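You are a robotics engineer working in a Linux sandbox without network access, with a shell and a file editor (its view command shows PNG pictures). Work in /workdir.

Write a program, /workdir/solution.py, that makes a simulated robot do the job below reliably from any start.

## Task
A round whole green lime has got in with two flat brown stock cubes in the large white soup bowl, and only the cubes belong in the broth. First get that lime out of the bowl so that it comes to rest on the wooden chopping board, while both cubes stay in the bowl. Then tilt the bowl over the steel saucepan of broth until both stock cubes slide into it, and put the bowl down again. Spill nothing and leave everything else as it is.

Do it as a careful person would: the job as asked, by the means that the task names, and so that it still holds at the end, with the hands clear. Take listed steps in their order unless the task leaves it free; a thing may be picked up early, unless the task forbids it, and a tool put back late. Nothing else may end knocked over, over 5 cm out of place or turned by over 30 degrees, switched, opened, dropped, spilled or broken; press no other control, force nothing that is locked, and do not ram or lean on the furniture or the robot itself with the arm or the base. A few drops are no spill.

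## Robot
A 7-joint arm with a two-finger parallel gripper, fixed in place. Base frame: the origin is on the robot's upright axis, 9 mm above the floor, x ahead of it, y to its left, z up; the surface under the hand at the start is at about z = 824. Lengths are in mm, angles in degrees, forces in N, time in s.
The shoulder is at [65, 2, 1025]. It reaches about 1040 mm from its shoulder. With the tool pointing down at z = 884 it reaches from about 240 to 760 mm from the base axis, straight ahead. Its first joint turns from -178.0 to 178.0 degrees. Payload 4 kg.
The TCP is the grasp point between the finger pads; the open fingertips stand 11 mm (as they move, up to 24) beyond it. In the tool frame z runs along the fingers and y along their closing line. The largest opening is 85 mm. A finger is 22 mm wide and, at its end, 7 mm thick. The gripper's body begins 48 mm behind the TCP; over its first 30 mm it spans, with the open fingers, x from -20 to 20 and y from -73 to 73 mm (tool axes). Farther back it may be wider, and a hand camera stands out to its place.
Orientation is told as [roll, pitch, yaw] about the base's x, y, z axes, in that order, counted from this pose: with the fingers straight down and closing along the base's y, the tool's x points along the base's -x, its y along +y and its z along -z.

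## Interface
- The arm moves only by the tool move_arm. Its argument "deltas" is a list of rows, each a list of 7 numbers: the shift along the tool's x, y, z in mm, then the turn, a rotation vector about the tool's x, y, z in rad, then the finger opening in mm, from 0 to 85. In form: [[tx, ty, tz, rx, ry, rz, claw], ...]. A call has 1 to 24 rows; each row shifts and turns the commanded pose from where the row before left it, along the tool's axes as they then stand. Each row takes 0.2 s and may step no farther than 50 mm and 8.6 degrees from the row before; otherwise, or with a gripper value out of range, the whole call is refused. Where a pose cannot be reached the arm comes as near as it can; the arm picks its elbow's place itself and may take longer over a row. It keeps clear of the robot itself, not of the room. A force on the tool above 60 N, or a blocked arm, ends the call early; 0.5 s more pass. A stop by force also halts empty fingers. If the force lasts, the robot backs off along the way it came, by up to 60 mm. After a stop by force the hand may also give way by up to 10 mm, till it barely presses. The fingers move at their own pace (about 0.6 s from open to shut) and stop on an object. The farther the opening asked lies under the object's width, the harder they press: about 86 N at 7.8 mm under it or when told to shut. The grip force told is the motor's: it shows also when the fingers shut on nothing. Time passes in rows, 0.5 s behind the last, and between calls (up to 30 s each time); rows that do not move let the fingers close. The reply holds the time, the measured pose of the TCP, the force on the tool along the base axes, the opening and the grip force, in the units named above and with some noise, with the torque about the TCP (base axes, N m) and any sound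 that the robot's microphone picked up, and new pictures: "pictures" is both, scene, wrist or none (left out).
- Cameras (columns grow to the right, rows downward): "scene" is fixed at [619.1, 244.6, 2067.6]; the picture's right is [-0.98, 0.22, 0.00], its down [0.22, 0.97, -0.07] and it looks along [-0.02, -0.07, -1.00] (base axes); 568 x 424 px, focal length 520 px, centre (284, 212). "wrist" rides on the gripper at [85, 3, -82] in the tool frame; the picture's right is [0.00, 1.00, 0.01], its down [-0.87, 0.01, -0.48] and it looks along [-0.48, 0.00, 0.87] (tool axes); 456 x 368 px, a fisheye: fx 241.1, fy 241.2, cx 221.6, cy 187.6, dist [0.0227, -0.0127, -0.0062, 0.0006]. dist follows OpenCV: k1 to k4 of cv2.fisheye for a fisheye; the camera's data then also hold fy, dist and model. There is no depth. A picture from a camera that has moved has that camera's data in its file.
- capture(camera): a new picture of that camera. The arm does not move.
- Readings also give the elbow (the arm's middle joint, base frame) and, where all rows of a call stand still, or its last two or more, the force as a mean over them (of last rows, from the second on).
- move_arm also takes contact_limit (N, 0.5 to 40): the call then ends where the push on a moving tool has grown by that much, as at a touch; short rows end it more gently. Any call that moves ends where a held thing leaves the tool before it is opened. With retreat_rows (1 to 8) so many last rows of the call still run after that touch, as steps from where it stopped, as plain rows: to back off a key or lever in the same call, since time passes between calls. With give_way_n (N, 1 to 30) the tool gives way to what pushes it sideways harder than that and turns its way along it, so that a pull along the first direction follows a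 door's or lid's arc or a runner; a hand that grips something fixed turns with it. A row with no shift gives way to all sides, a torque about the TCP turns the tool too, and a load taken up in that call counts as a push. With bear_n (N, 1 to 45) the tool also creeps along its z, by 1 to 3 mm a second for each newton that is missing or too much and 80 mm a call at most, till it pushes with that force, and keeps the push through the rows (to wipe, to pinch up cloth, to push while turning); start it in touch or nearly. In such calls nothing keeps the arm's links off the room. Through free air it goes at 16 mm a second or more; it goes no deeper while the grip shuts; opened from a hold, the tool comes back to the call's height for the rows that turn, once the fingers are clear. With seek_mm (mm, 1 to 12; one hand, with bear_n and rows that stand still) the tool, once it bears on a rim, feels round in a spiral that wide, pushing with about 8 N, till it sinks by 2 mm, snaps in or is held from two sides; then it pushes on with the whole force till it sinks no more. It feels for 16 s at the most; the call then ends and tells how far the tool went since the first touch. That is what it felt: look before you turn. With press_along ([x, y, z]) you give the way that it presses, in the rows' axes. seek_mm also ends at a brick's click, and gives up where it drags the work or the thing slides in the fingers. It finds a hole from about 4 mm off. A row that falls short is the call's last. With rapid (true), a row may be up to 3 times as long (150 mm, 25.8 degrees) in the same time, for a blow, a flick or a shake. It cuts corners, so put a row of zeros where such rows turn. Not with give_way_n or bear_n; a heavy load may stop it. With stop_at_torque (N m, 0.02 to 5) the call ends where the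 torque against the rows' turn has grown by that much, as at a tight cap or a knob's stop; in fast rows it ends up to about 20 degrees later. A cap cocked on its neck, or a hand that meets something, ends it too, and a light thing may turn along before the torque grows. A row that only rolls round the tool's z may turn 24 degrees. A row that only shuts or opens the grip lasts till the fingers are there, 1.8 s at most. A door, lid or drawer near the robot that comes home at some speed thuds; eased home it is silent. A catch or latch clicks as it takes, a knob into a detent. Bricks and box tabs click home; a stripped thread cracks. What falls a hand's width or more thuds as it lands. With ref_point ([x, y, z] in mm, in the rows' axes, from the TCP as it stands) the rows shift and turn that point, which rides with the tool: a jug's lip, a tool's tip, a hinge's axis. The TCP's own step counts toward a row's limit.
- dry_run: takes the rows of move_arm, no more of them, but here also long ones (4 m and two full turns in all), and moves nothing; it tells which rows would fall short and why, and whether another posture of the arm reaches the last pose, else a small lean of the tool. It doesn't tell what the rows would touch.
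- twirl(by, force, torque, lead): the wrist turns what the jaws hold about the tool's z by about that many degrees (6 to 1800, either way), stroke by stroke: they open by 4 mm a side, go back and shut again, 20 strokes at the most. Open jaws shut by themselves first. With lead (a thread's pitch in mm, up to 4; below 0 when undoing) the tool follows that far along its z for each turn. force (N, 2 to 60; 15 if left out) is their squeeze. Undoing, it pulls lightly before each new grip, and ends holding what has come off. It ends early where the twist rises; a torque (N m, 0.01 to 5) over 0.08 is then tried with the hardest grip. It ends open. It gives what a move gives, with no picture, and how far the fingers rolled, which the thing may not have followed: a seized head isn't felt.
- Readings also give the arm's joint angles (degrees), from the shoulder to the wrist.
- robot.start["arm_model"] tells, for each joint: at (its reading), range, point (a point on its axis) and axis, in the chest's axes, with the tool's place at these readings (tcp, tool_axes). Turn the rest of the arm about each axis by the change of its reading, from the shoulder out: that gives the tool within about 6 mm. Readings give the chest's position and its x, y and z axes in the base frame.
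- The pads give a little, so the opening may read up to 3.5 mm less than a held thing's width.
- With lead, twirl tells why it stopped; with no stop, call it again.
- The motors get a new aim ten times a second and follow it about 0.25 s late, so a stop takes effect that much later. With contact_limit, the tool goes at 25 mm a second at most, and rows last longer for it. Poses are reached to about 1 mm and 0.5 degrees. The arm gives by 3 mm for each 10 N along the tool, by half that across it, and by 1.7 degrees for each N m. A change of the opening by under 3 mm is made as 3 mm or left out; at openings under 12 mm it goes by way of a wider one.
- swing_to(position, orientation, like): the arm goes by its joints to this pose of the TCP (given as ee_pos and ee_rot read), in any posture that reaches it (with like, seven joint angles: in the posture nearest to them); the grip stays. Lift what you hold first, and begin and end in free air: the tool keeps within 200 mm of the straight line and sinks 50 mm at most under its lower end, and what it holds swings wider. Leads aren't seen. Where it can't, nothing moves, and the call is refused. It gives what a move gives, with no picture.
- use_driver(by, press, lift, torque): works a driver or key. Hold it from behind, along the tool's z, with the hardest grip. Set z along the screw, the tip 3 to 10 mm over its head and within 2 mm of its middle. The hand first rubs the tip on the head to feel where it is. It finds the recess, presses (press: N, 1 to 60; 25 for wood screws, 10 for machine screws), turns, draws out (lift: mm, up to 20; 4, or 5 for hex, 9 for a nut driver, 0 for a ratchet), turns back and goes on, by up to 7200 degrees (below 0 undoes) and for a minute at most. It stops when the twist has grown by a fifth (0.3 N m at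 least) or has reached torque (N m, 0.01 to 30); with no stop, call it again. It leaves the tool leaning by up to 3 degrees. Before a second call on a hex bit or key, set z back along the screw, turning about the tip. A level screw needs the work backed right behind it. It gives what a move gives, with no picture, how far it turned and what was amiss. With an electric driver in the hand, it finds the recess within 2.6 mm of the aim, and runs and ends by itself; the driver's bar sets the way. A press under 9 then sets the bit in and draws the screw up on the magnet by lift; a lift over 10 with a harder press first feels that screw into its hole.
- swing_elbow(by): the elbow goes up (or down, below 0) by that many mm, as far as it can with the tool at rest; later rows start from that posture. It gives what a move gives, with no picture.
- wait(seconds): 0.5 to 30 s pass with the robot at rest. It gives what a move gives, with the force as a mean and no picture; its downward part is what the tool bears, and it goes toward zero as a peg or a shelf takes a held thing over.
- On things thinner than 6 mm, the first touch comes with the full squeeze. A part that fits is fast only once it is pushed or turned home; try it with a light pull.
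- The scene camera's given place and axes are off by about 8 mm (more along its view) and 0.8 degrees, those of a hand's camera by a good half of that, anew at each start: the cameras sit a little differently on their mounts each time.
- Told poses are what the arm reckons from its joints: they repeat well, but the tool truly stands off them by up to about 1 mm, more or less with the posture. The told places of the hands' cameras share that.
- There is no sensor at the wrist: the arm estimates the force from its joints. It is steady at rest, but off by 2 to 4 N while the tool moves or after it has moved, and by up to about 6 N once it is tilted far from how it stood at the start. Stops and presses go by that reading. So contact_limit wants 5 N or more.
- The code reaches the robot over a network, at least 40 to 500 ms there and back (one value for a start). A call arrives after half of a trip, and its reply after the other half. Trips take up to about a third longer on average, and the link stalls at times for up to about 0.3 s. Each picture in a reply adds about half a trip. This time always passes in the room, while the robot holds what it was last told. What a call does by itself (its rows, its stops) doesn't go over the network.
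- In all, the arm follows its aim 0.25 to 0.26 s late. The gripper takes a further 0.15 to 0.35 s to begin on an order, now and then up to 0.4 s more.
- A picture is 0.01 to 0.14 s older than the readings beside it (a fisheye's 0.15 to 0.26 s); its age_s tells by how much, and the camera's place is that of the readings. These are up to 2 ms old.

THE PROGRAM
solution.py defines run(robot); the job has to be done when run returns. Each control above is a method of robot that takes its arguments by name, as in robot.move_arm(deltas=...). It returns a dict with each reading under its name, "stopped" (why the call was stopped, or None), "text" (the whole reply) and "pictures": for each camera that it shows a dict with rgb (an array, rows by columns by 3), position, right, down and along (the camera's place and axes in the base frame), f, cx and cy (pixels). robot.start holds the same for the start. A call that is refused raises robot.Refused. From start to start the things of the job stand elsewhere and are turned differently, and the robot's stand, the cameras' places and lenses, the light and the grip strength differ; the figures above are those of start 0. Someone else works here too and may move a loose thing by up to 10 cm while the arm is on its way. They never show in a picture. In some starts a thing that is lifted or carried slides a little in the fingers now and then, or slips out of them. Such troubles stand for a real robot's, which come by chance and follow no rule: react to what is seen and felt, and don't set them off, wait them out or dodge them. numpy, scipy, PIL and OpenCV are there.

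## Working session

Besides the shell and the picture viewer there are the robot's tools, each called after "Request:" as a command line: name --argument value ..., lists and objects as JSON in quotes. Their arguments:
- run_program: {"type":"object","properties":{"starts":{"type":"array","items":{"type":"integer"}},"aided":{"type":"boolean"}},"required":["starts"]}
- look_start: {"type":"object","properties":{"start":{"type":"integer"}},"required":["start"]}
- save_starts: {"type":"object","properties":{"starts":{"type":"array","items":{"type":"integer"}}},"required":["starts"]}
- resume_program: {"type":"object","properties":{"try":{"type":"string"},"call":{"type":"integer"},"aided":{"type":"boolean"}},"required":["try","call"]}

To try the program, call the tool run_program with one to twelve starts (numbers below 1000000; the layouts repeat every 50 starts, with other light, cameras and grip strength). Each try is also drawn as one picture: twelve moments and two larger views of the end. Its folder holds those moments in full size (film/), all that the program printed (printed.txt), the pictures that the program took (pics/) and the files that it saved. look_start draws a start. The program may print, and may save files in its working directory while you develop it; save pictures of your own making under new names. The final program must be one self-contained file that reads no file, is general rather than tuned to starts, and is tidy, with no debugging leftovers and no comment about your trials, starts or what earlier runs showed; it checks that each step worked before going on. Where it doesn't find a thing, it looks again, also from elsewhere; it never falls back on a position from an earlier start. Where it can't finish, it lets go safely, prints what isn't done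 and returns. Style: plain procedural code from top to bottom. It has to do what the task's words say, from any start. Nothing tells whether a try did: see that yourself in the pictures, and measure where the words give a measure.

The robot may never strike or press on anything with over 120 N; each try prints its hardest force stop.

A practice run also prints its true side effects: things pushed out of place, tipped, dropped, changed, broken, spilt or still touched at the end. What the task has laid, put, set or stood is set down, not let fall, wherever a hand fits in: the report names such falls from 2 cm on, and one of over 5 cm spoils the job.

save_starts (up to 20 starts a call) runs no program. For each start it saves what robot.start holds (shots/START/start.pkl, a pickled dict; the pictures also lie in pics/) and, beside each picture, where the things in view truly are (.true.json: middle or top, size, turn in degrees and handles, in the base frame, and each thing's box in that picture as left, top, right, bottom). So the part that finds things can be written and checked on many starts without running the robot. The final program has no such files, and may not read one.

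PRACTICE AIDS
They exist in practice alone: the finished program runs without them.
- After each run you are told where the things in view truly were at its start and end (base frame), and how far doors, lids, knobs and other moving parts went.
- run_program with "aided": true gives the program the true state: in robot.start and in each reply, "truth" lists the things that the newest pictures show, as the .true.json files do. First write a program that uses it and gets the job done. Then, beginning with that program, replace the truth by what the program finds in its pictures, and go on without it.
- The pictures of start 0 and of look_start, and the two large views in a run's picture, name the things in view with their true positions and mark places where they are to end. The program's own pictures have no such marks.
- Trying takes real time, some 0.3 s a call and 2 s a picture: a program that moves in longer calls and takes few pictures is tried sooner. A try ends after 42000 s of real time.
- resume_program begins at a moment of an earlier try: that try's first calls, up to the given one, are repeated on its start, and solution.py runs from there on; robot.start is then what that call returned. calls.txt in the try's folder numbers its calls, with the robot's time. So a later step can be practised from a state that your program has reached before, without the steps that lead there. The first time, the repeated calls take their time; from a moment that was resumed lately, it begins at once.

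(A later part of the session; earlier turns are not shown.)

```bash
cd /workdir && cat solution.py
```

```text
"""Move the lime from the soup bowl to the board, then pour the stock cubes into the saucepan.

Lengths are in mm and angles in degrees, in the base frame unless said otherwise.
A rim is an array [x, y, z, radius]; a pose is a pair (position, rotation matrix).
"""
from types import SimpleNamespace

import cv2
import numpy as np
from scipy import ndimage
from scipy.optimize import least_squares
from scipy.spatial.transform import Rotation, Slerp

UP = np.array([0.0, 0.0, 1.0])
TOOL_DOWN = np.diag([-1.0, 1.0, -1.0])

# Rough sizes to search with; the true ones are measured.
BOWL_RADIUS = 70.0
LIME_RADIUS = 23.0

# Proportions, in radii of the bowl's rim.
BOWL_HEIGHT = 0.91
BOWL_FOOT = 0.43
BOWL_FOCUS = 0.09       # the wall is part of a sphere whose middle lies this far over the rim
CUBE_TOP = 0.28         # over the counter, as they lie in the bowl
BOARD_HEIGHT = 0.30
PAN_RADIUS = 1.305
PAN_HEIGHT = 1.48

OPEN = 85.0
FINGER_TIP = 24.0       # beyond the TCP, with the fingers shut
WRIST_REACH = 714.0     # from the shoulder, with the elbow still bent
WRIST_NEAR = 285.0      # and with the elbow not yet folded up
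LIME_TOUCH = 0.8        # N: the fingers have met the lime
LIME_GRIP = 1.35        # N: enough to hold it
LIME_MARGIN = 11.0      # opening beyond the lime's width
LIME_ROOM = 30.0        # bare wood needed round the lime's place
WALL_LEAN = 24.5        # of the bowl's wall where it is gripped
RIM_DEPTH = 42.0        # fingertips down the bowl's wall
RIM_OPENING = 30.0


class Unfinished(Exception):
    """The job cannot be carried on."""


# ---------------------------------------------------------------- geometry

def norm(v):
    return np.linalg.norm(v, axis=-1)


def unit(v):
    return v / np.maximum(norm(v), 1e-9)[..., None]


def heading(angle):
    a = np.radians(angle)
    return np.stack([np.cos(a), np.sin(a), 0 * a], axis=-1)


def angle_of(v):
    return np.degrees(np.arctan2(v[1], v[0]))


def turn(axis, angle):
    return Rotation.from_rotvec(unit(np.asarray(axis, float)) * np.radians(angle)).as_matrix()


def turn_between(a, b):
    """Rotation vector from a to b, in a's axes."""
    return Rotation.from_matrix(a.T @ b).as_rotvec()


def at_height(point, z):
    return np.array([point[0], point[1], z], float)


def wall_radius(radius, depth):
    """The bowl's outer radius at a depth under its rim."""
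    focus = BOWL_FOCUS * radius
    squared = radius ** 2 + focus ** 2 - (np.maximum(depth, 0) + focus) ** 2
    return np.sqrt(np.maximum(squared, (BOWL_FOOT * radius) ** 2))


def bowl_shell(radius):
    """Points on the bowl's outside, from the middle of its rim."""
    spokes = heading(np.arange(0.0, 360.0, 10.0))
    return np.concatenate([wall_radius(radius, depth) * spokes - depth * UP
                           for depth in np.linspace(0, BOWL_HEIGHT * radius, 9)])


# ---------------------------------------------------------------- cameras

def camera(pic, mount=None):
    """Place and axes (as rows) of a picture's camera, corrected for how it sits on its mount."""
    mount = pic["mount"] if mount is None else mount
    axes = np.array([pic["right"], pic["down"], pic["along"]], float)
    place = np.asarray(pic["position"], float) + mount[:3] @ axes
    return place, Rotation.from_rotvec(mount[3:]).as_matrix() @ axes


def project(pic, points, mount=None):
    place, axes = camera(pic, mount)
    q = (points - place) @ axes.T
    off = np.maximum(np.hypot(q[..., 0], q[..., 1]), 1e-9)
    theta = np.arctan2(off, q[..., 2])
    if "dist" in pic:
        radial = theta * np.polyval([*pic["dist"][::-1], 1.0], np.minimum(theta, 1.5) ** 2)
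    else:
        radial = np.tan(np.minimum(theta, 1.5))
    return np.stack([pic["cx"] - 0.5 + pic["f"] * radial * q[..., 0] / off,
                     pic["cy"] - 0.5 + pic.get("fy", pic["f"]) * radial * q[..., 1] / off], axis=-1)


def colours(pic, points):
    """White-balanced colours at a grid of points, and which of them the picture covers."""
    uv = project(pic, points).astype(np.float32)
    rgb = np.asarray(pic["rgb"], np.float32) * pic["gain"].astype(np.float32)
    rows, columns = rgb.shape[:2]
    inside = (uv >= 1).all(axis=-1) & (uv[..., 0] < columns - 2) & (uv[..., 1] < rows - 2)
    return cv2.remap(rgb, uv, None, cv2.INTER_LINEAR, borderMode=cv2.BORDER_REPLICATE), inside


def level_grid(centre, half, cell):
    steps = np.arange(-half, half + cell / 2, cell)
    x, y = np.meshgrid(steps, steps)
    return np.stack([x, y, 0 * x], axis=-1) + centre[:3]


def ring_grid(centre, radii, count=120):
    spokes = heading(np.arange(count) * 360.0 / count)
    return centre[:3] + spokes[:, None, :] * np.asarray(radii)[None, :, None]


def sight_lines(pic, points):
    """Unit directions to points, in the camera's own axes."""
    place, axes = camera(pic)
    return unit((points - place) @ axes.T)


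def is_green(rgb):
    r, g, b = np.moveaxis(rgb, -1, 0)
    return (g - b > 0.24 * (g + b) + 3) & (g > 0.96 * r)


def is_brown(rgb, depth=0.14):
    r, g, b = np.moveaxis(rgb, -1, 0)
    return (r - b > depth * (r + b) + 3) & (r > 1.12 * g)


# ---------------------------------------------------------------- rims

def disc_mean(image, outer, inner=0.0):
    reach = int(outer) + 1
    distance = np.hypot(*np.mgrid[-reach:reach + 1, -reach:reach + 1])
    kernel = ((distance <= outer) & (distance >= inner)).astype(np.float32)
    return cv2.filter2D(image.astype(np.float32), -1, kernel / kernel.sum(), borderType=cv2.BORDER_CONSTANT)


def ring_score(image, inside, radius, signed):
    """For each centre, how well edges follow a circle; signed ones must be brighter within."""
    image = cv2.GaussianBlur(image, (0, 0), 0.8)
    gy, gx = np.gradient(image)
    slope = (gx + 1j * gy) * inside
    reach = int(radius) + 3
    y, x = np.mgrid[-reach:reach + 1, -reach:reach + 1]
    weight = np.exp(-0.5 * ((np.hypot(x, y) - radius) / 0.9) ** 2)
    order = 1 if signed else 2
    edges = np.exp(1j * order * np.angle(-slope)) * np.abs(slope) / (np.abs(slope) + 3.0)
    kernel = np.exp(1j * order * np.arctan2(y, x)) * weight / weight.sum()
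    return sum(cv2.filter2D(part(edges).astype(np.float32), -1, part(kernel).astype(np.float32),
                            borderType=cv2.BORDER_CONSTANT) for part in (np.real, np.imag))


def paleness(rgb):
    return rgb @ np.array([0.7, 0.7, -0.4], np.float32)


def spot_bowl(pic, around, half, radius, scales=(1.0,), with_lime=False):
    """Score and rim of the best circle near a point; its apparent size tells its height.

    The bowl is first told from other dishes by being pale and holding the lime. Once it is known,
    any edge counts, as the counter may glare brighter than the bowl in a slanted view.
    """
    cell = 3.0 if half > 300 else 2.0
    grid = level_grid(around, half, cell)
    rgb, inside = colours(pic, grid)
    place = camera(pic)[0]
    best = (0.0, None)
    for scale in scales:
        size = radius * scale / cell
        score = ring_score(paleness(rgb), inside, size, signed=with_lime)
        if with_lime:
            score *= np.minimum(disc_mean(is_green(rgb) & inside, 0.9 * size) / 0.04, 1.0)
        peak = np.unravel_index(score.argmax(), score.shape)
        if score[peak] > best[0]:
            best = (score[peak], np.append(place + (grid[peak] - place) / scale, radius))
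    return best


def spot_pan(pic, around, half, radius):
    """Score and rim of the best two-edged circle with brown broth in it near a point."""
    cell, lip = 2.0, 6.0
    grid = level_grid(around, half, cell)
    rgb, inside = colours(pic, grid)
    score = np.mean([ring_score(rgb[..., 2].copy(), inside, size / cell, signed=False)
                     for size in (radius, radius - lip)], axis=0)
    score *= np.minimum(disc_mean(is_brown(rgb) & inside, 0.85 * radius / cell) / 0.2, 1.0)
    peak = np.unravel_index(score.argmax(), score.shape)
    return score[peak], np.append(grid[peak], radius)


def trace_rim(pic, rim):
    """Points of the bowl's outer edge in the rim's plane, and the rim fitted to them."""
    for band in (6.0, 3.0):
        radii = rim[3] + np.arange(-band, band + 0.05, 0.1)
        grid = ring_grid(rim, radii)
        rgb, inside = colours(pic, grid)
        fall = -ndimage.gaussian_filter1d(paleness(rgb), 6, axis=1, order=1, mode="nearest")
        strong = inside.all(axis=1) & (fall.max(axis=1) > 0.25 * np.median(fall.max(axis=1)))
        points = grid[np.arange(len(grid)), fall.argmax(axis=1)][strong]
        if len(points) < 30:
            return points, rim
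        fit = least_squares(lambda c: norm(points[:, :2] - c[:2]) - c[2], rim[[0, 1, 3]],
                            loss="cauchy", f_scale=0.6)
        rim = np.array([fit.x[0], fit.x[1], rim[2], fit.x[2]])
    return points[np.abs(fit.fun) < 1.5], rim


def fit_rim_and_mount(views, rim):
    """One rim and the hand camera's mount error from (picture, sight lines) pairs; also the misfit."""
    spread = np.array([4.0, 4.0, 8.0, 0.007, 0.007, 0.007])

    def misses(v):
        result = []
        for pic, lines in views:
            place, axes = camera(pic, v[4:10] * spread)
            rays = lines @ axes
            offset = (place + rays * ((v[2] - place[2]) / rays[:, 2:]) - v[:3])[:, :2]
            twice = 2 * np.arctan2(offset[:, 1], offset[:, 0])
            oval = v[10] * np.cos(twice) + v[11] * np.sin(twice)
            blur = v[12] * (place[2] - v[2]) / pic["f"]
            result.append(norm(offset) - v[3] - oval - blur)
        return result

    fit = least_squares(lambda v: np.concatenate([*misses(v), v[4:12], 3 * v[12:]]),
                        np.append(rim, np.zeros(9)))
    misfit = max(np.sqrt(np.mean(miss ** 2)) for miss in misses(fit.x))
    return fit.x[:4], fit.x[4:10] * spread, misfit


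# ---------------------------------------------------------------- lime, cubes and board

def lime_outlines(pic, around, half, cell=0.6):
    """Round green patches of a lime's size in a level plane, as (middle, outline), nearest first."""
    grid = level_grid(around, half, cell)
    rgb, inside = colours(pic, grid)
    green = ndimage.binary_fill_holes(is_green(rgb) & inside).astype(np.uint8)
    brush = cv2.getStructuringElement(cv2.MORPH_ELLIPSE, (int(18 / cell) | 1,) * 2)
    green = cv2.morphologyEx(green, cv2.MORPH_OPEN, brush)
    found = []
    for contour in cv2.findContours(green, cv2.RETR_EXTERNAL, cv2.CHAIN_APPROX_NONE)[0]:
        outline = grid[contour[:, 0, 1], contour[:, 0, 0]]
        middle = outline.mean(axis=0)
        ray = middle - camera(pic)[0]
        area = cv2.contourArea(contour)
        size = cell * np.sqrt(area * abs(ray[2]) / norm(ray) / np.pi) / LIME_RADIUS
        if 0.7 < size < 1.5 and area > 0.85 * cv2.contourArea(cv2.convexHull(contour)):
            found.append((middle, outline[::max(1, len(outline) // 60)]))
    return sorted(found, key=lambda patch: norm(patch[0] - around[:3]))


def fit_lime(views, middle):
    """The spheroid that the sight lines of several views graze."""
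    def misses(v):
        axis = turn(heading(v[5] - 90), v[6]) @ heading(v[5])
        squash = np.eye(3) + (1 / v[4] - 1) * np.outer(axis, axis)
        result = []
        for pic, lines in views:
            place, axes = camera(pic)
            rays = lines @ axes @ squash
            result.append(norm(np.cross(rays, (v[:3] - place) @ squash)) / norm(rays) - v[3])
        return np.concatenate(result)

    fits = [least_squares(lambda v: np.append(misses(v), [40 * (v[4] - 1.18), v[6] / 30]),
                          [*middle, LIME_RADIUS, 1.18, yaw, 0.0], loss="soft_l1", f_scale=0.5,
                          x_scale=[1, 1, 1, 1, 0.05, 10, 10]) for yaw in (0.0, 60.0, 120.0)]
    v = min(fits, key=lambda fit: fit.cost).x
    return {"middle": v[:3], "radius": v[3], "yaw": v[5], "misfit": np.percentile(np.abs(misses(v)), 75)}


def count_cubes(pic, rim):
    """Number of cubes in the standing bowl, by the brown area."""
    grid = level_grid(rim[:3] - 0.65 * rim[3] * UP, rim[3], 1.0)
    rgb, inside = colours(pic, grid)
    brown = is_brown(rgb) & inside & (norm(grid[..., :2] - rim[:2]) < 0.75 * rim[3])
    return int(np.ceil(ndimage.binary_opening(brown, iterations=2).sum() / (0.115 * rim[3] ** 2) - 0.25))


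def shows_spill(before, after, pan):
    """Whether a brown patch has turned up beside the pan between two pictures from one place."""
    grid = level_grid(pan, 2 * pan[3], 1.0)
    rgb, inside = colours(after, grid)
    old = ndimage.binary_dilation(is_brown(colours(before, grid)[0], 0.1), iterations=4)
    beside = inside & (norm(grid[..., :2] - pan[:2]) > pan[3])
    return ndimage.binary_opening(is_brown(rgb, 0.22) & beside & ~old, iterations=3).any()


def bare_wood(pic, around, half):
    """A level grid of points and each one's distance from the nearest that is not bare board."""
    cell = 2.0
    grid = level_grid(around, half, cell)
    rgb, inside = colours(pic, grid)
    rgb = cv2.GaussianBlur(rgb, (0, 0), 1.0) + 1.0
    labels, count = ndimage.label(ndimage.binary_opening(is_brown(rgb) & inside, iterations=3))
    if count == 0:
        return grid, np.zeros(inside.shape)
    board = labels == 1 + np.argmax(ndimage.sum(rgb[..., 2], labels, range(1, count + 1)))
    tint = np.log(np.stack([rgb[..., 0] / rgb[..., 1], rgb[..., 1] / rgb[..., 2], rgb[..., 1]], axis=-1))
    alike = (np.abs(tint - np.median(tint[board], axis=0)) < [0.12, 0.2, 0.6]).all(axis=-1)
    taken = ndimage.binary_opening(~(alike & ndimage.binary_dilation(board, iterations=2)))
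    return grid, cell * ndimage.distance_transform_edt(np.pad(~taken, 1))[1:-1, 1:-1]


def board_shift(before, after, around):
    """How far the pattern of wood round a point has moved between two pictures."""
    cell, wide, narrow = 2.0, 210, 90
    wood = [is_brown(colours(pic, level_grid(around, half, cell))[0]).astype(np.float32)
            for pic, half in ((before, wide), (after, narrow))]
    best = cv2.minMaxLoc(cv2.matchTemplate(*wood, cv2.TM_SQDIFF))[2]
    return norm(cell * np.array(best) - (wide - narrow))


def lies_on_board(pic, lime, board_z):
    """Whether the lime rests at the board's height, with wood on most sides."""
    foot = lime["middle"] - lime["radius"] * UP
    rgb, inside = colours(pic, ring_grid(at_height(foot, board_z), lime["radius"] * np.linspace(1.2, 2.0, 16)))
    wooden = (is_brown(rgb) & inside).mean(axis=1) > 0.2
    return abs(foot[2] - board_z) < 11 and wooden.mean() > 0.65


# ---------------------------------------------------------------- the bowl in the hand
# The bowl's own frame lies in the middle of its rim, with z up and x away from the gripped side.
# A slip is [sag, twist, swivel, sideways, outwards]: turns about the tool's x, y, z and shifts along its y, z.

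def bowl_in_tool(radius, slip):
    """The bowl's pose in the tool's frame after one slip, or after each of many."""
    slip = np.asarray(slip, float)
    attitude = (turn([0, 1, 0], -WALL_LEAN) @ turn(UP, -90) @ TOOL_DOWN).T
    centre = attitude @ [radius + 2.5, 0.0, 0.0] - (RIM_DEPTH - FINGER_TIP) * UP
< truncated lines 352-766 >
def squeeze_lime(job, width):
    """Close in fine steps, each by way of a wider opening, until the lime is just held.

    Asked for more than about a millimetre under the lime's width, the jaws may bruise it.
    """
    opening = width + 3.5
    while opening > width - 6:
        set_claw(job, opening, rows=1)
        force = job.reading["grip_force"]
        if force > LIME_GRIP:
            return True
        set_claw(job, opening + 4.5, rows=1)
        opening -= 0.25 if force > LIME_TOUCH else 0.5
    return False


def grip_lime(job, lime):
    """Go down round the lime, if it still lies where it did, and grip it; tells whether that worked."""
    (position, rotation), width = plan_lime_grasp(job, lime)
    above = (position - 75 * rotation[:, 2], rotation)
    if not travel(job, above, claw=width + LIME_MARGIN, pictures="wrist"):
        return False
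    patch = sight_lime(job, job.pictures["wrist"], lime["middle"], 130)
    if needs_new_look(job, patch is None or norm(patch[0] - lime["middle"]) > 6):
        return False
    move(job, [(position, rotation)], step=5, contact_limit=6)
    if norm(tool_pose(job)[0] - position) < 6 and squeeze_lime(job, width):
        job.holding, job.lime_grasp = "lime", tool_pose(job)
        return True
    set_claw(job, width + LIME_MARGIN)
    move(job, [above], step=15)
    return False


def holds_lime(job):
    """Whether the fingers feel the lime, or the newest picture shows it between them."""
    position, rotation = tool_pose(job)
    rgb = colours(job.pictures["wrist"], level_grid(position + 8 * rotation[:, 2], 9, 1.0))[0]
    return job.reading["grip_force"] > LIME_GRIP or is_green(rgb).mean() > 0.7


def free_spot(job, pic, around, half):
    """The roomiest bare place on the board within reach, and its room."""
    grid, room = bare_wood(pic, at_height(around, job.board_z), half)
    distance = stretch(job, (grid + 70 * UP, TOOL_DOWN))
    merit = np.where(distance < WRIST_REACH, np.minimum(room, 60) - 0.03 * distance, -np.inf)
    best = np.unravel_index(merit.argmax(), merit.shape)
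    return grid[best], room[best]


def find_board(job):
    """A bare place on the chopping board, and the picture from close by that confirms it."""
    for side in (None, 0, -35, 35):
        if side is None:
            pictures = job.early
        else:
            ahead = at_height(job.shoulder + 560 * heading(bearing(job, job.bowl) + side), job.board_z)
            pictures = [look_at(job, ahead, 380)]
        spot, room = max((free_spot(job, pic, job.bowl, 560) for pic in pictures), key=lambda found: found[1])
        if room > 20:
            pic = look_at(job, spot, 280)
            spot, room = free_spot(job, pic, spot, 300)
            if room > LIME_ROOM:
                return spot, pic
    raise Unfinished("no bare place on a chopping board is to be seen")


def carry_lime(job, lime, spot, board_picture):
    """Lift the lime just over the bowl's rim, carry it low and set it down, unless it slips out."""
    position, rotation = job.lime_grasp
    stand = lime["radius"] + 1 + norm(position - lime["middle"])
    over_rim = at_height(position - 30 * rotation[:, 2], job.bowl[2] + stand + 12)
    beyond_rim = norm(spot[:2] - position[:2]).clip(0, 100) * heading(angle_of(spot - position))
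    way = [(position - 30 * rotation[:, 2], rotation), (over_rim, rotation), (over_rim + beyond_rim, rotation)]
    for _ in range(4):
        rotation = turn(UP, bearing(job, spot) - 90) @ TOOL_DOWN
        way += [(spot + (stand + height) * UP, rotation) for height in (35, 20)]
        arrived = move(job, way, step=22, pictures="wrist")
        if not holds_lime(job):
            job.holding = None
            return
        shift = board_shift(board_picture, job.pictures["wrist"], spot + 100 * rotation[:, 0])
        if arrived and not needs_new_look(job, shift > 12):
            lower_to_touch(job, (spot + stand * UP, rotation), limit=7, beyond=4)
            release_lime(job)
            return
        back_off(job, 60)
        spot, board_picture = find_board(job)
        way = [(spot + (stand + 80) * UP, rotation)]
    raise Unfinished("the lime could not be set down on the board")


def release_lime(job):
    """Open in two steps, so that the lime settles between the fingers."""
    width = job.reading["width"]
    set_claw(job, width + 5, rows=4)
    set_claw(job, width + 15, rows=3)
    job.holding = None


def bring_lime_to_board(job, near):
    """Move the lime, from wherever it lies, until it is seen at rest on the board; gives the lime."""
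    board = None
    for _ in range(8):
        lime = measure_lime(job, near)
        near = lime["middle"]
        if lies_on_board(job.pictures["wrist"], lime, job.board_z):
            return lime
        board = board or find_board(job)
        if norm(near[:2] - job.bowl[:2]) < 220:
            locate_bowl(job)
        if grip_lime(job, lime):
            carry_lime(job, lime, *board)
            near = at_height(tool_pose(job)[0], job.board_z + lime["radius"])
            back_off(job, 55)
    raise Unfinished("the lime did not come to rest on the board")


# ---------------------------------------------------------------- the bowl

def tool_for(job, centre, attitude):
    """The tool's pose that gives the held bowl this pose."""
    offset, turned = bowl_in_tool(job.bowl[3], job.slip)
    rotation = attitude @ turned.T
    return centre - rotation @ offset, rotation


def bowl_pose(job):
    offset, turned = bowl_in_tool(job.bowl[3], job.slip)
    position, rotation = tool_pose(job)
    return position + rotation @ offset, rotation @ turned


def holds_bowl(job):
    return job.reading["grip_force"] > 2.0 and job.reading["width"] > 1.5


def check_grip(job, twist_limit=15):
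    """Update the bowl's slip from the newest picture; tells whether the hold is still good."""
    if not holds_bowl(job):
        return False
    score, slip = fit_slip(job.pictures["wrist"], tool_pose(job), job.bowl[3], job.slip)
    if score > 0.45:
        job.slip = slip
    return job.reading["width"] < job.wall + 3 and abs(job.slip[0]) < 14 and abs(job.slip[1]) < twist_limit


def firmly_held(job):
    """Whether the bowl sits in the fingers much as it was gripped."""
    return check_grip(job) and job.reading["width"] > 0.6 * job.wall and job.slip[4] < 12


def standing_pose(job, height=0.0):
    """The tool's pose for the level bowl over its place, with the grip as near to the robot as the elbow allows."""
    for swing in range(20, 100, 5):
        position, rotation = tool_for(job, job.bowl[:3], turn(UP, bearing(job, job.bowl) - swing))
        if stretch(job, (position, rotation)) > WRIST_NEAR:
            break
    return position + height * UP, rotation


def pick_bowl(job):
    """Grip the bowl's wall, if it still stands where it did, and lift it a little; tells whether that worked.

    A bowl that is poorly held is set straight down again.
    """
    job.slip = np.zeros(5)
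    position, rotation = standing_pose(job)
    above = (position - 75 * rotation[:, 2], rotation)
    if not travel(job, above, claw=RIM_OPENING, pictures="wrist"):
        return False
    seen = spot_bowl(job.pictures["wrist"], job.bowl, 200, job.bowl[3])[1]
    if needs_new_look(job, seen is None or norm(seen[:2] - job.bowl[:2]) > 8):
        return False
    move(job, [(position, rotation)], step=5, contact_limit=7)
    if norm(tool_pose(job)[0] - position) < 3:
        set_claw(job, 0)
    if not holds_bowl(job) or job.reading["width"] > 18:
        set_claw(job, RIM_OPENING)
        move(job, [above], step=15)
        return False
    job.holding, job.wall = "bowl", job.reading["width"]
    if move(job, [(position + 30 * UP, rotation)], step=8, pictures="wrist") and firmly_held(job):
        return True
    if holds_bowl(job):
        lower_to_touch(job, (position + np.clip(job.slip[4], 0, 25) * UP, rotation), limit=10, beyond=8)
    release_bowl(job)
    return False


def carry_to_pan(job):
    """Bring the level bowl over the pan, until the hand camera shows the pan where it is expected."""
    height = job.pan[2] + 145
    way = [standing_pose(job, height - 25 - job.bowl[2])]
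    short = 25
    for _ in range(4):
        out = bearing(job, job.pan)
        centre = at_height(job.pan, height) - 35 * heading(out + 90) - short * heading(out)
        pose = drawn_in(job, tool_for(job, centre, turn(UP, out - 15)))
        if not (move(job, way + [pose], step=20, pictures="wrist") and firmly_held(job)):
            return False
        way = []
        score, seen = spot_pan(job.pictures["wrist"], job.pan, 240, job.pan[3])
        if score < 0.28:
            short += 50
        elif norm(seen[:2] - job.pan[:2]) > 14:
            job.pan[:2] = seen[:2]
        else:
            return True
    job.pan = None
    return False


def pouring_pose(job, tilt, lip_side):
    """The tool's pose for a tilt of the bowl, with the lip over the pan and bowl and hand clear of it.

    The lip lies `lip_side` from the point opposite the grip. The bowl swings round as it tips, which
    keeps the wrist on the robot's side, and draws its lip back, as the cubes leave with some speed.
    """
    pan, radius = job.pan[:3], job.bowl[3]
    flow = bearing(job, pan) - np.interp(tilt, [0, 60, 100], [60, 105, 115])
    attitude = turn(heading(flow + 90), tilt) @ turn(UP, flow + lip_side)
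    lip = pan + np.interp(tilt, [0, 50, 72, 100, 125], [55, 0, -25, -25, -10]) * heading(flow)
    centre = lip - radius * attitude @ heading(-lip_side)
    position, rotation = tool_for(job, centre, attitude)
    lowest = (centre + bowl_shell(radius) @ attitude.T)[:, 2].min()
    wrist = position[2] - job.hand_length * rotation[2, 2]
    gap = np.interp(tilt, [0, 70], [40, 16])
    return position + max(pan[2] + gap - lowest, pan[2] + 50 - wrist) * UP, rotation


def choose_lip_side(job):
    """The nearer the lip lies opposite the grip, the less the bowl twists, but the farther the arm stretches."""
    for lip_side in (30, 45, 60, 75):
        poses = [pouring_pose(job, tilt, lip_side) for tilt in (65, 85, 105)]
        if all(norm(drawn_in(job, pose)[0] - pose[0]) < 25 for pose in poses):
            return lip_side
    raise Unfinished("the saucepan is out of reach")


def tilt_bowl(job, start, end, lip_side, spin):
    tilts = np.linspace(start, end, int(abs(end - start) / 5) + 2)
    way = [drawn_in(job, pouring_pose(job, tilt, lip_side)) for tilt in tilts]
    return move(job, way, step=15, spin=spin, pictures="wrist")


def pour(job):
    """Tip the bowl in stages until it looks empty or the hold gives, then level it again."""
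    lip_side = choose_lip_side(job)
    tilt = 0
    for goal, spin in ((40, 5), (70, 4), (86, 2.5), (102, 2.5), (114, 2.5), (125, 2.5)):
        arrived = tilt_bowl(job, tilt, goal, lip_side, spin)
        good = check_grip(job, twist_limit=30)
        centre, attitude = bowl_pose(job)
        tilt = min(np.degrees(np.arccos(attitude[2, 2])), goal)
        if not (arrived and good):
            break
        if tilt > 95 and not shows_cubes(job.pictures["wrist"], centre, attitude, job.bowl[3]):
            break
    if holds_bowl(job):
        position, rotation = tool_pose(job)
        lift = 0.8 * max(job.slip[0], 0) * UP
        job.slip[0] = 0.0
        way = [pouring_pose(job, back, lip_side) for back in np.linspace(tilt, 0, 12)[1:]]
        move(job, [drawn_in(job, (place + lift, turned)) for place, turned in [(position, rotation), *way]],
             step=20, spin=6.5, pictures="wrist")


def put_bowl_down(job):
    """Set the bowl back where it stood and let go of it.

    The wrist makes up for a turn in the fingers, but a sag rights itself as the counter takes the weight.
    """
    for height, step in ((max(tool_pose(job)[0][2] - job.bowl[2], 45), 20), (45, 20), (16, 10)):
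        check_grip(job)
        if not holds_bowl(job):
            break
        height = max(height, min(16 + job.slip[0], 45))
        job.slip[:2] = np.clip(job.slip[:2], [-20, -40], [0, 25])
        move(job, [standing_pose(job, height)], step=step, spin=4, pictures="wrist")
    if holds_bowl(job):
        lower_to_touch(job, standing_pose(job), limit=10, beyond=12)
    release_bowl(job)


def release_bowl(job):
    """Open and draw out slowly, as the wall may cling to a finger; once more if the bowl comes along."""
    set_claw(job, job.reading["width"] + 8)
    set_claw(job, RIM_OPENING)
    job.holding = None
    down = tool_pose(job)
    back_off(job, 30, step=1, pictures="wrist")
    if spot_bowl(job.pictures["wrist"], job.bowl, 150, job.bowl[3])[0] < 0.48:
        move(job, [down], step=5, contact_limit=7)
        back_off(job, 30, step=0.7)
    back_off(job, 45)


def pour_cubes(job):
    """Empty the bowl into the pan, gripping it anew as often as needed, and look round the pan afterwards."""
    job.pan = None
    tipped = False
    counts = []
    for _ in range(8):
        if job.pan is None:
            locate_pan(job)
            viewpoint, before = tool_pose(job), job.pictures["wrist"]
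        counts.append(count_cubes(locate_bowl(job), job.bowl))
        if counts[-1] == 0:
            break
        if pick_bowl(job):
            if carry_to_pan(job):
                pour(job)
                tipped = True
            put_bowl_down(job)
    else:
        raise Unfinished("there are still cubes in the bowl")
    if counts[0] < 2 or not tipped:
        raise Unfinished("a cube was missing from the bowl before it was tipped")
    travel(job, viewpoint, pictures="wrist")
    if shows_spill(before, job.pictures["wrist"], job.pan):
        raise Unfinished("something like a cube now lies beside the saucepan")


# ---------------------------------------------------------------- the job

def clear_hand(job):
    """Put back whatever is still held, and raise the hand over the work."""
    if job.holding == "bowl":
        put_bowl_down(job)
    elif job.holding == "lime":
        position, rotation = job.lime_grasp
        travel(job, (at_height(position, job.bowl[2] + 65), rotation), step=20)
        lower_to_touch(job, job.lime_grasp, limit=7, beyond=0)
        release_lime(job)
    position, rotation = tool_pose(job)
    height = max(position[2], job.robot.start["ee_pos"][2] - 80)
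    move(job, [drawn_in(job, (at_height(position, height), rotation))], step=25)


def run(robot):
    job = begin(robot)
    undone = "the lime is not on the board and the cubes are not in the saucepan"
    try:
        measure_bowl(job)
        lime = bring_lime_to_board(job, job.bowl[:3] - 0.4 * job.bowl[3] * UP)
        undone = "the cubes are not both in the saucepan"
        pour_cubes(job)
        undone = "the lime has not stayed on the board"
        bring_lime_to_board(job, lime["middle"])
    except (Unfinished, robot.Refused) as reason:
        print(f"Not done: {undone} ({reason}).")
    clear_hand(job)
```

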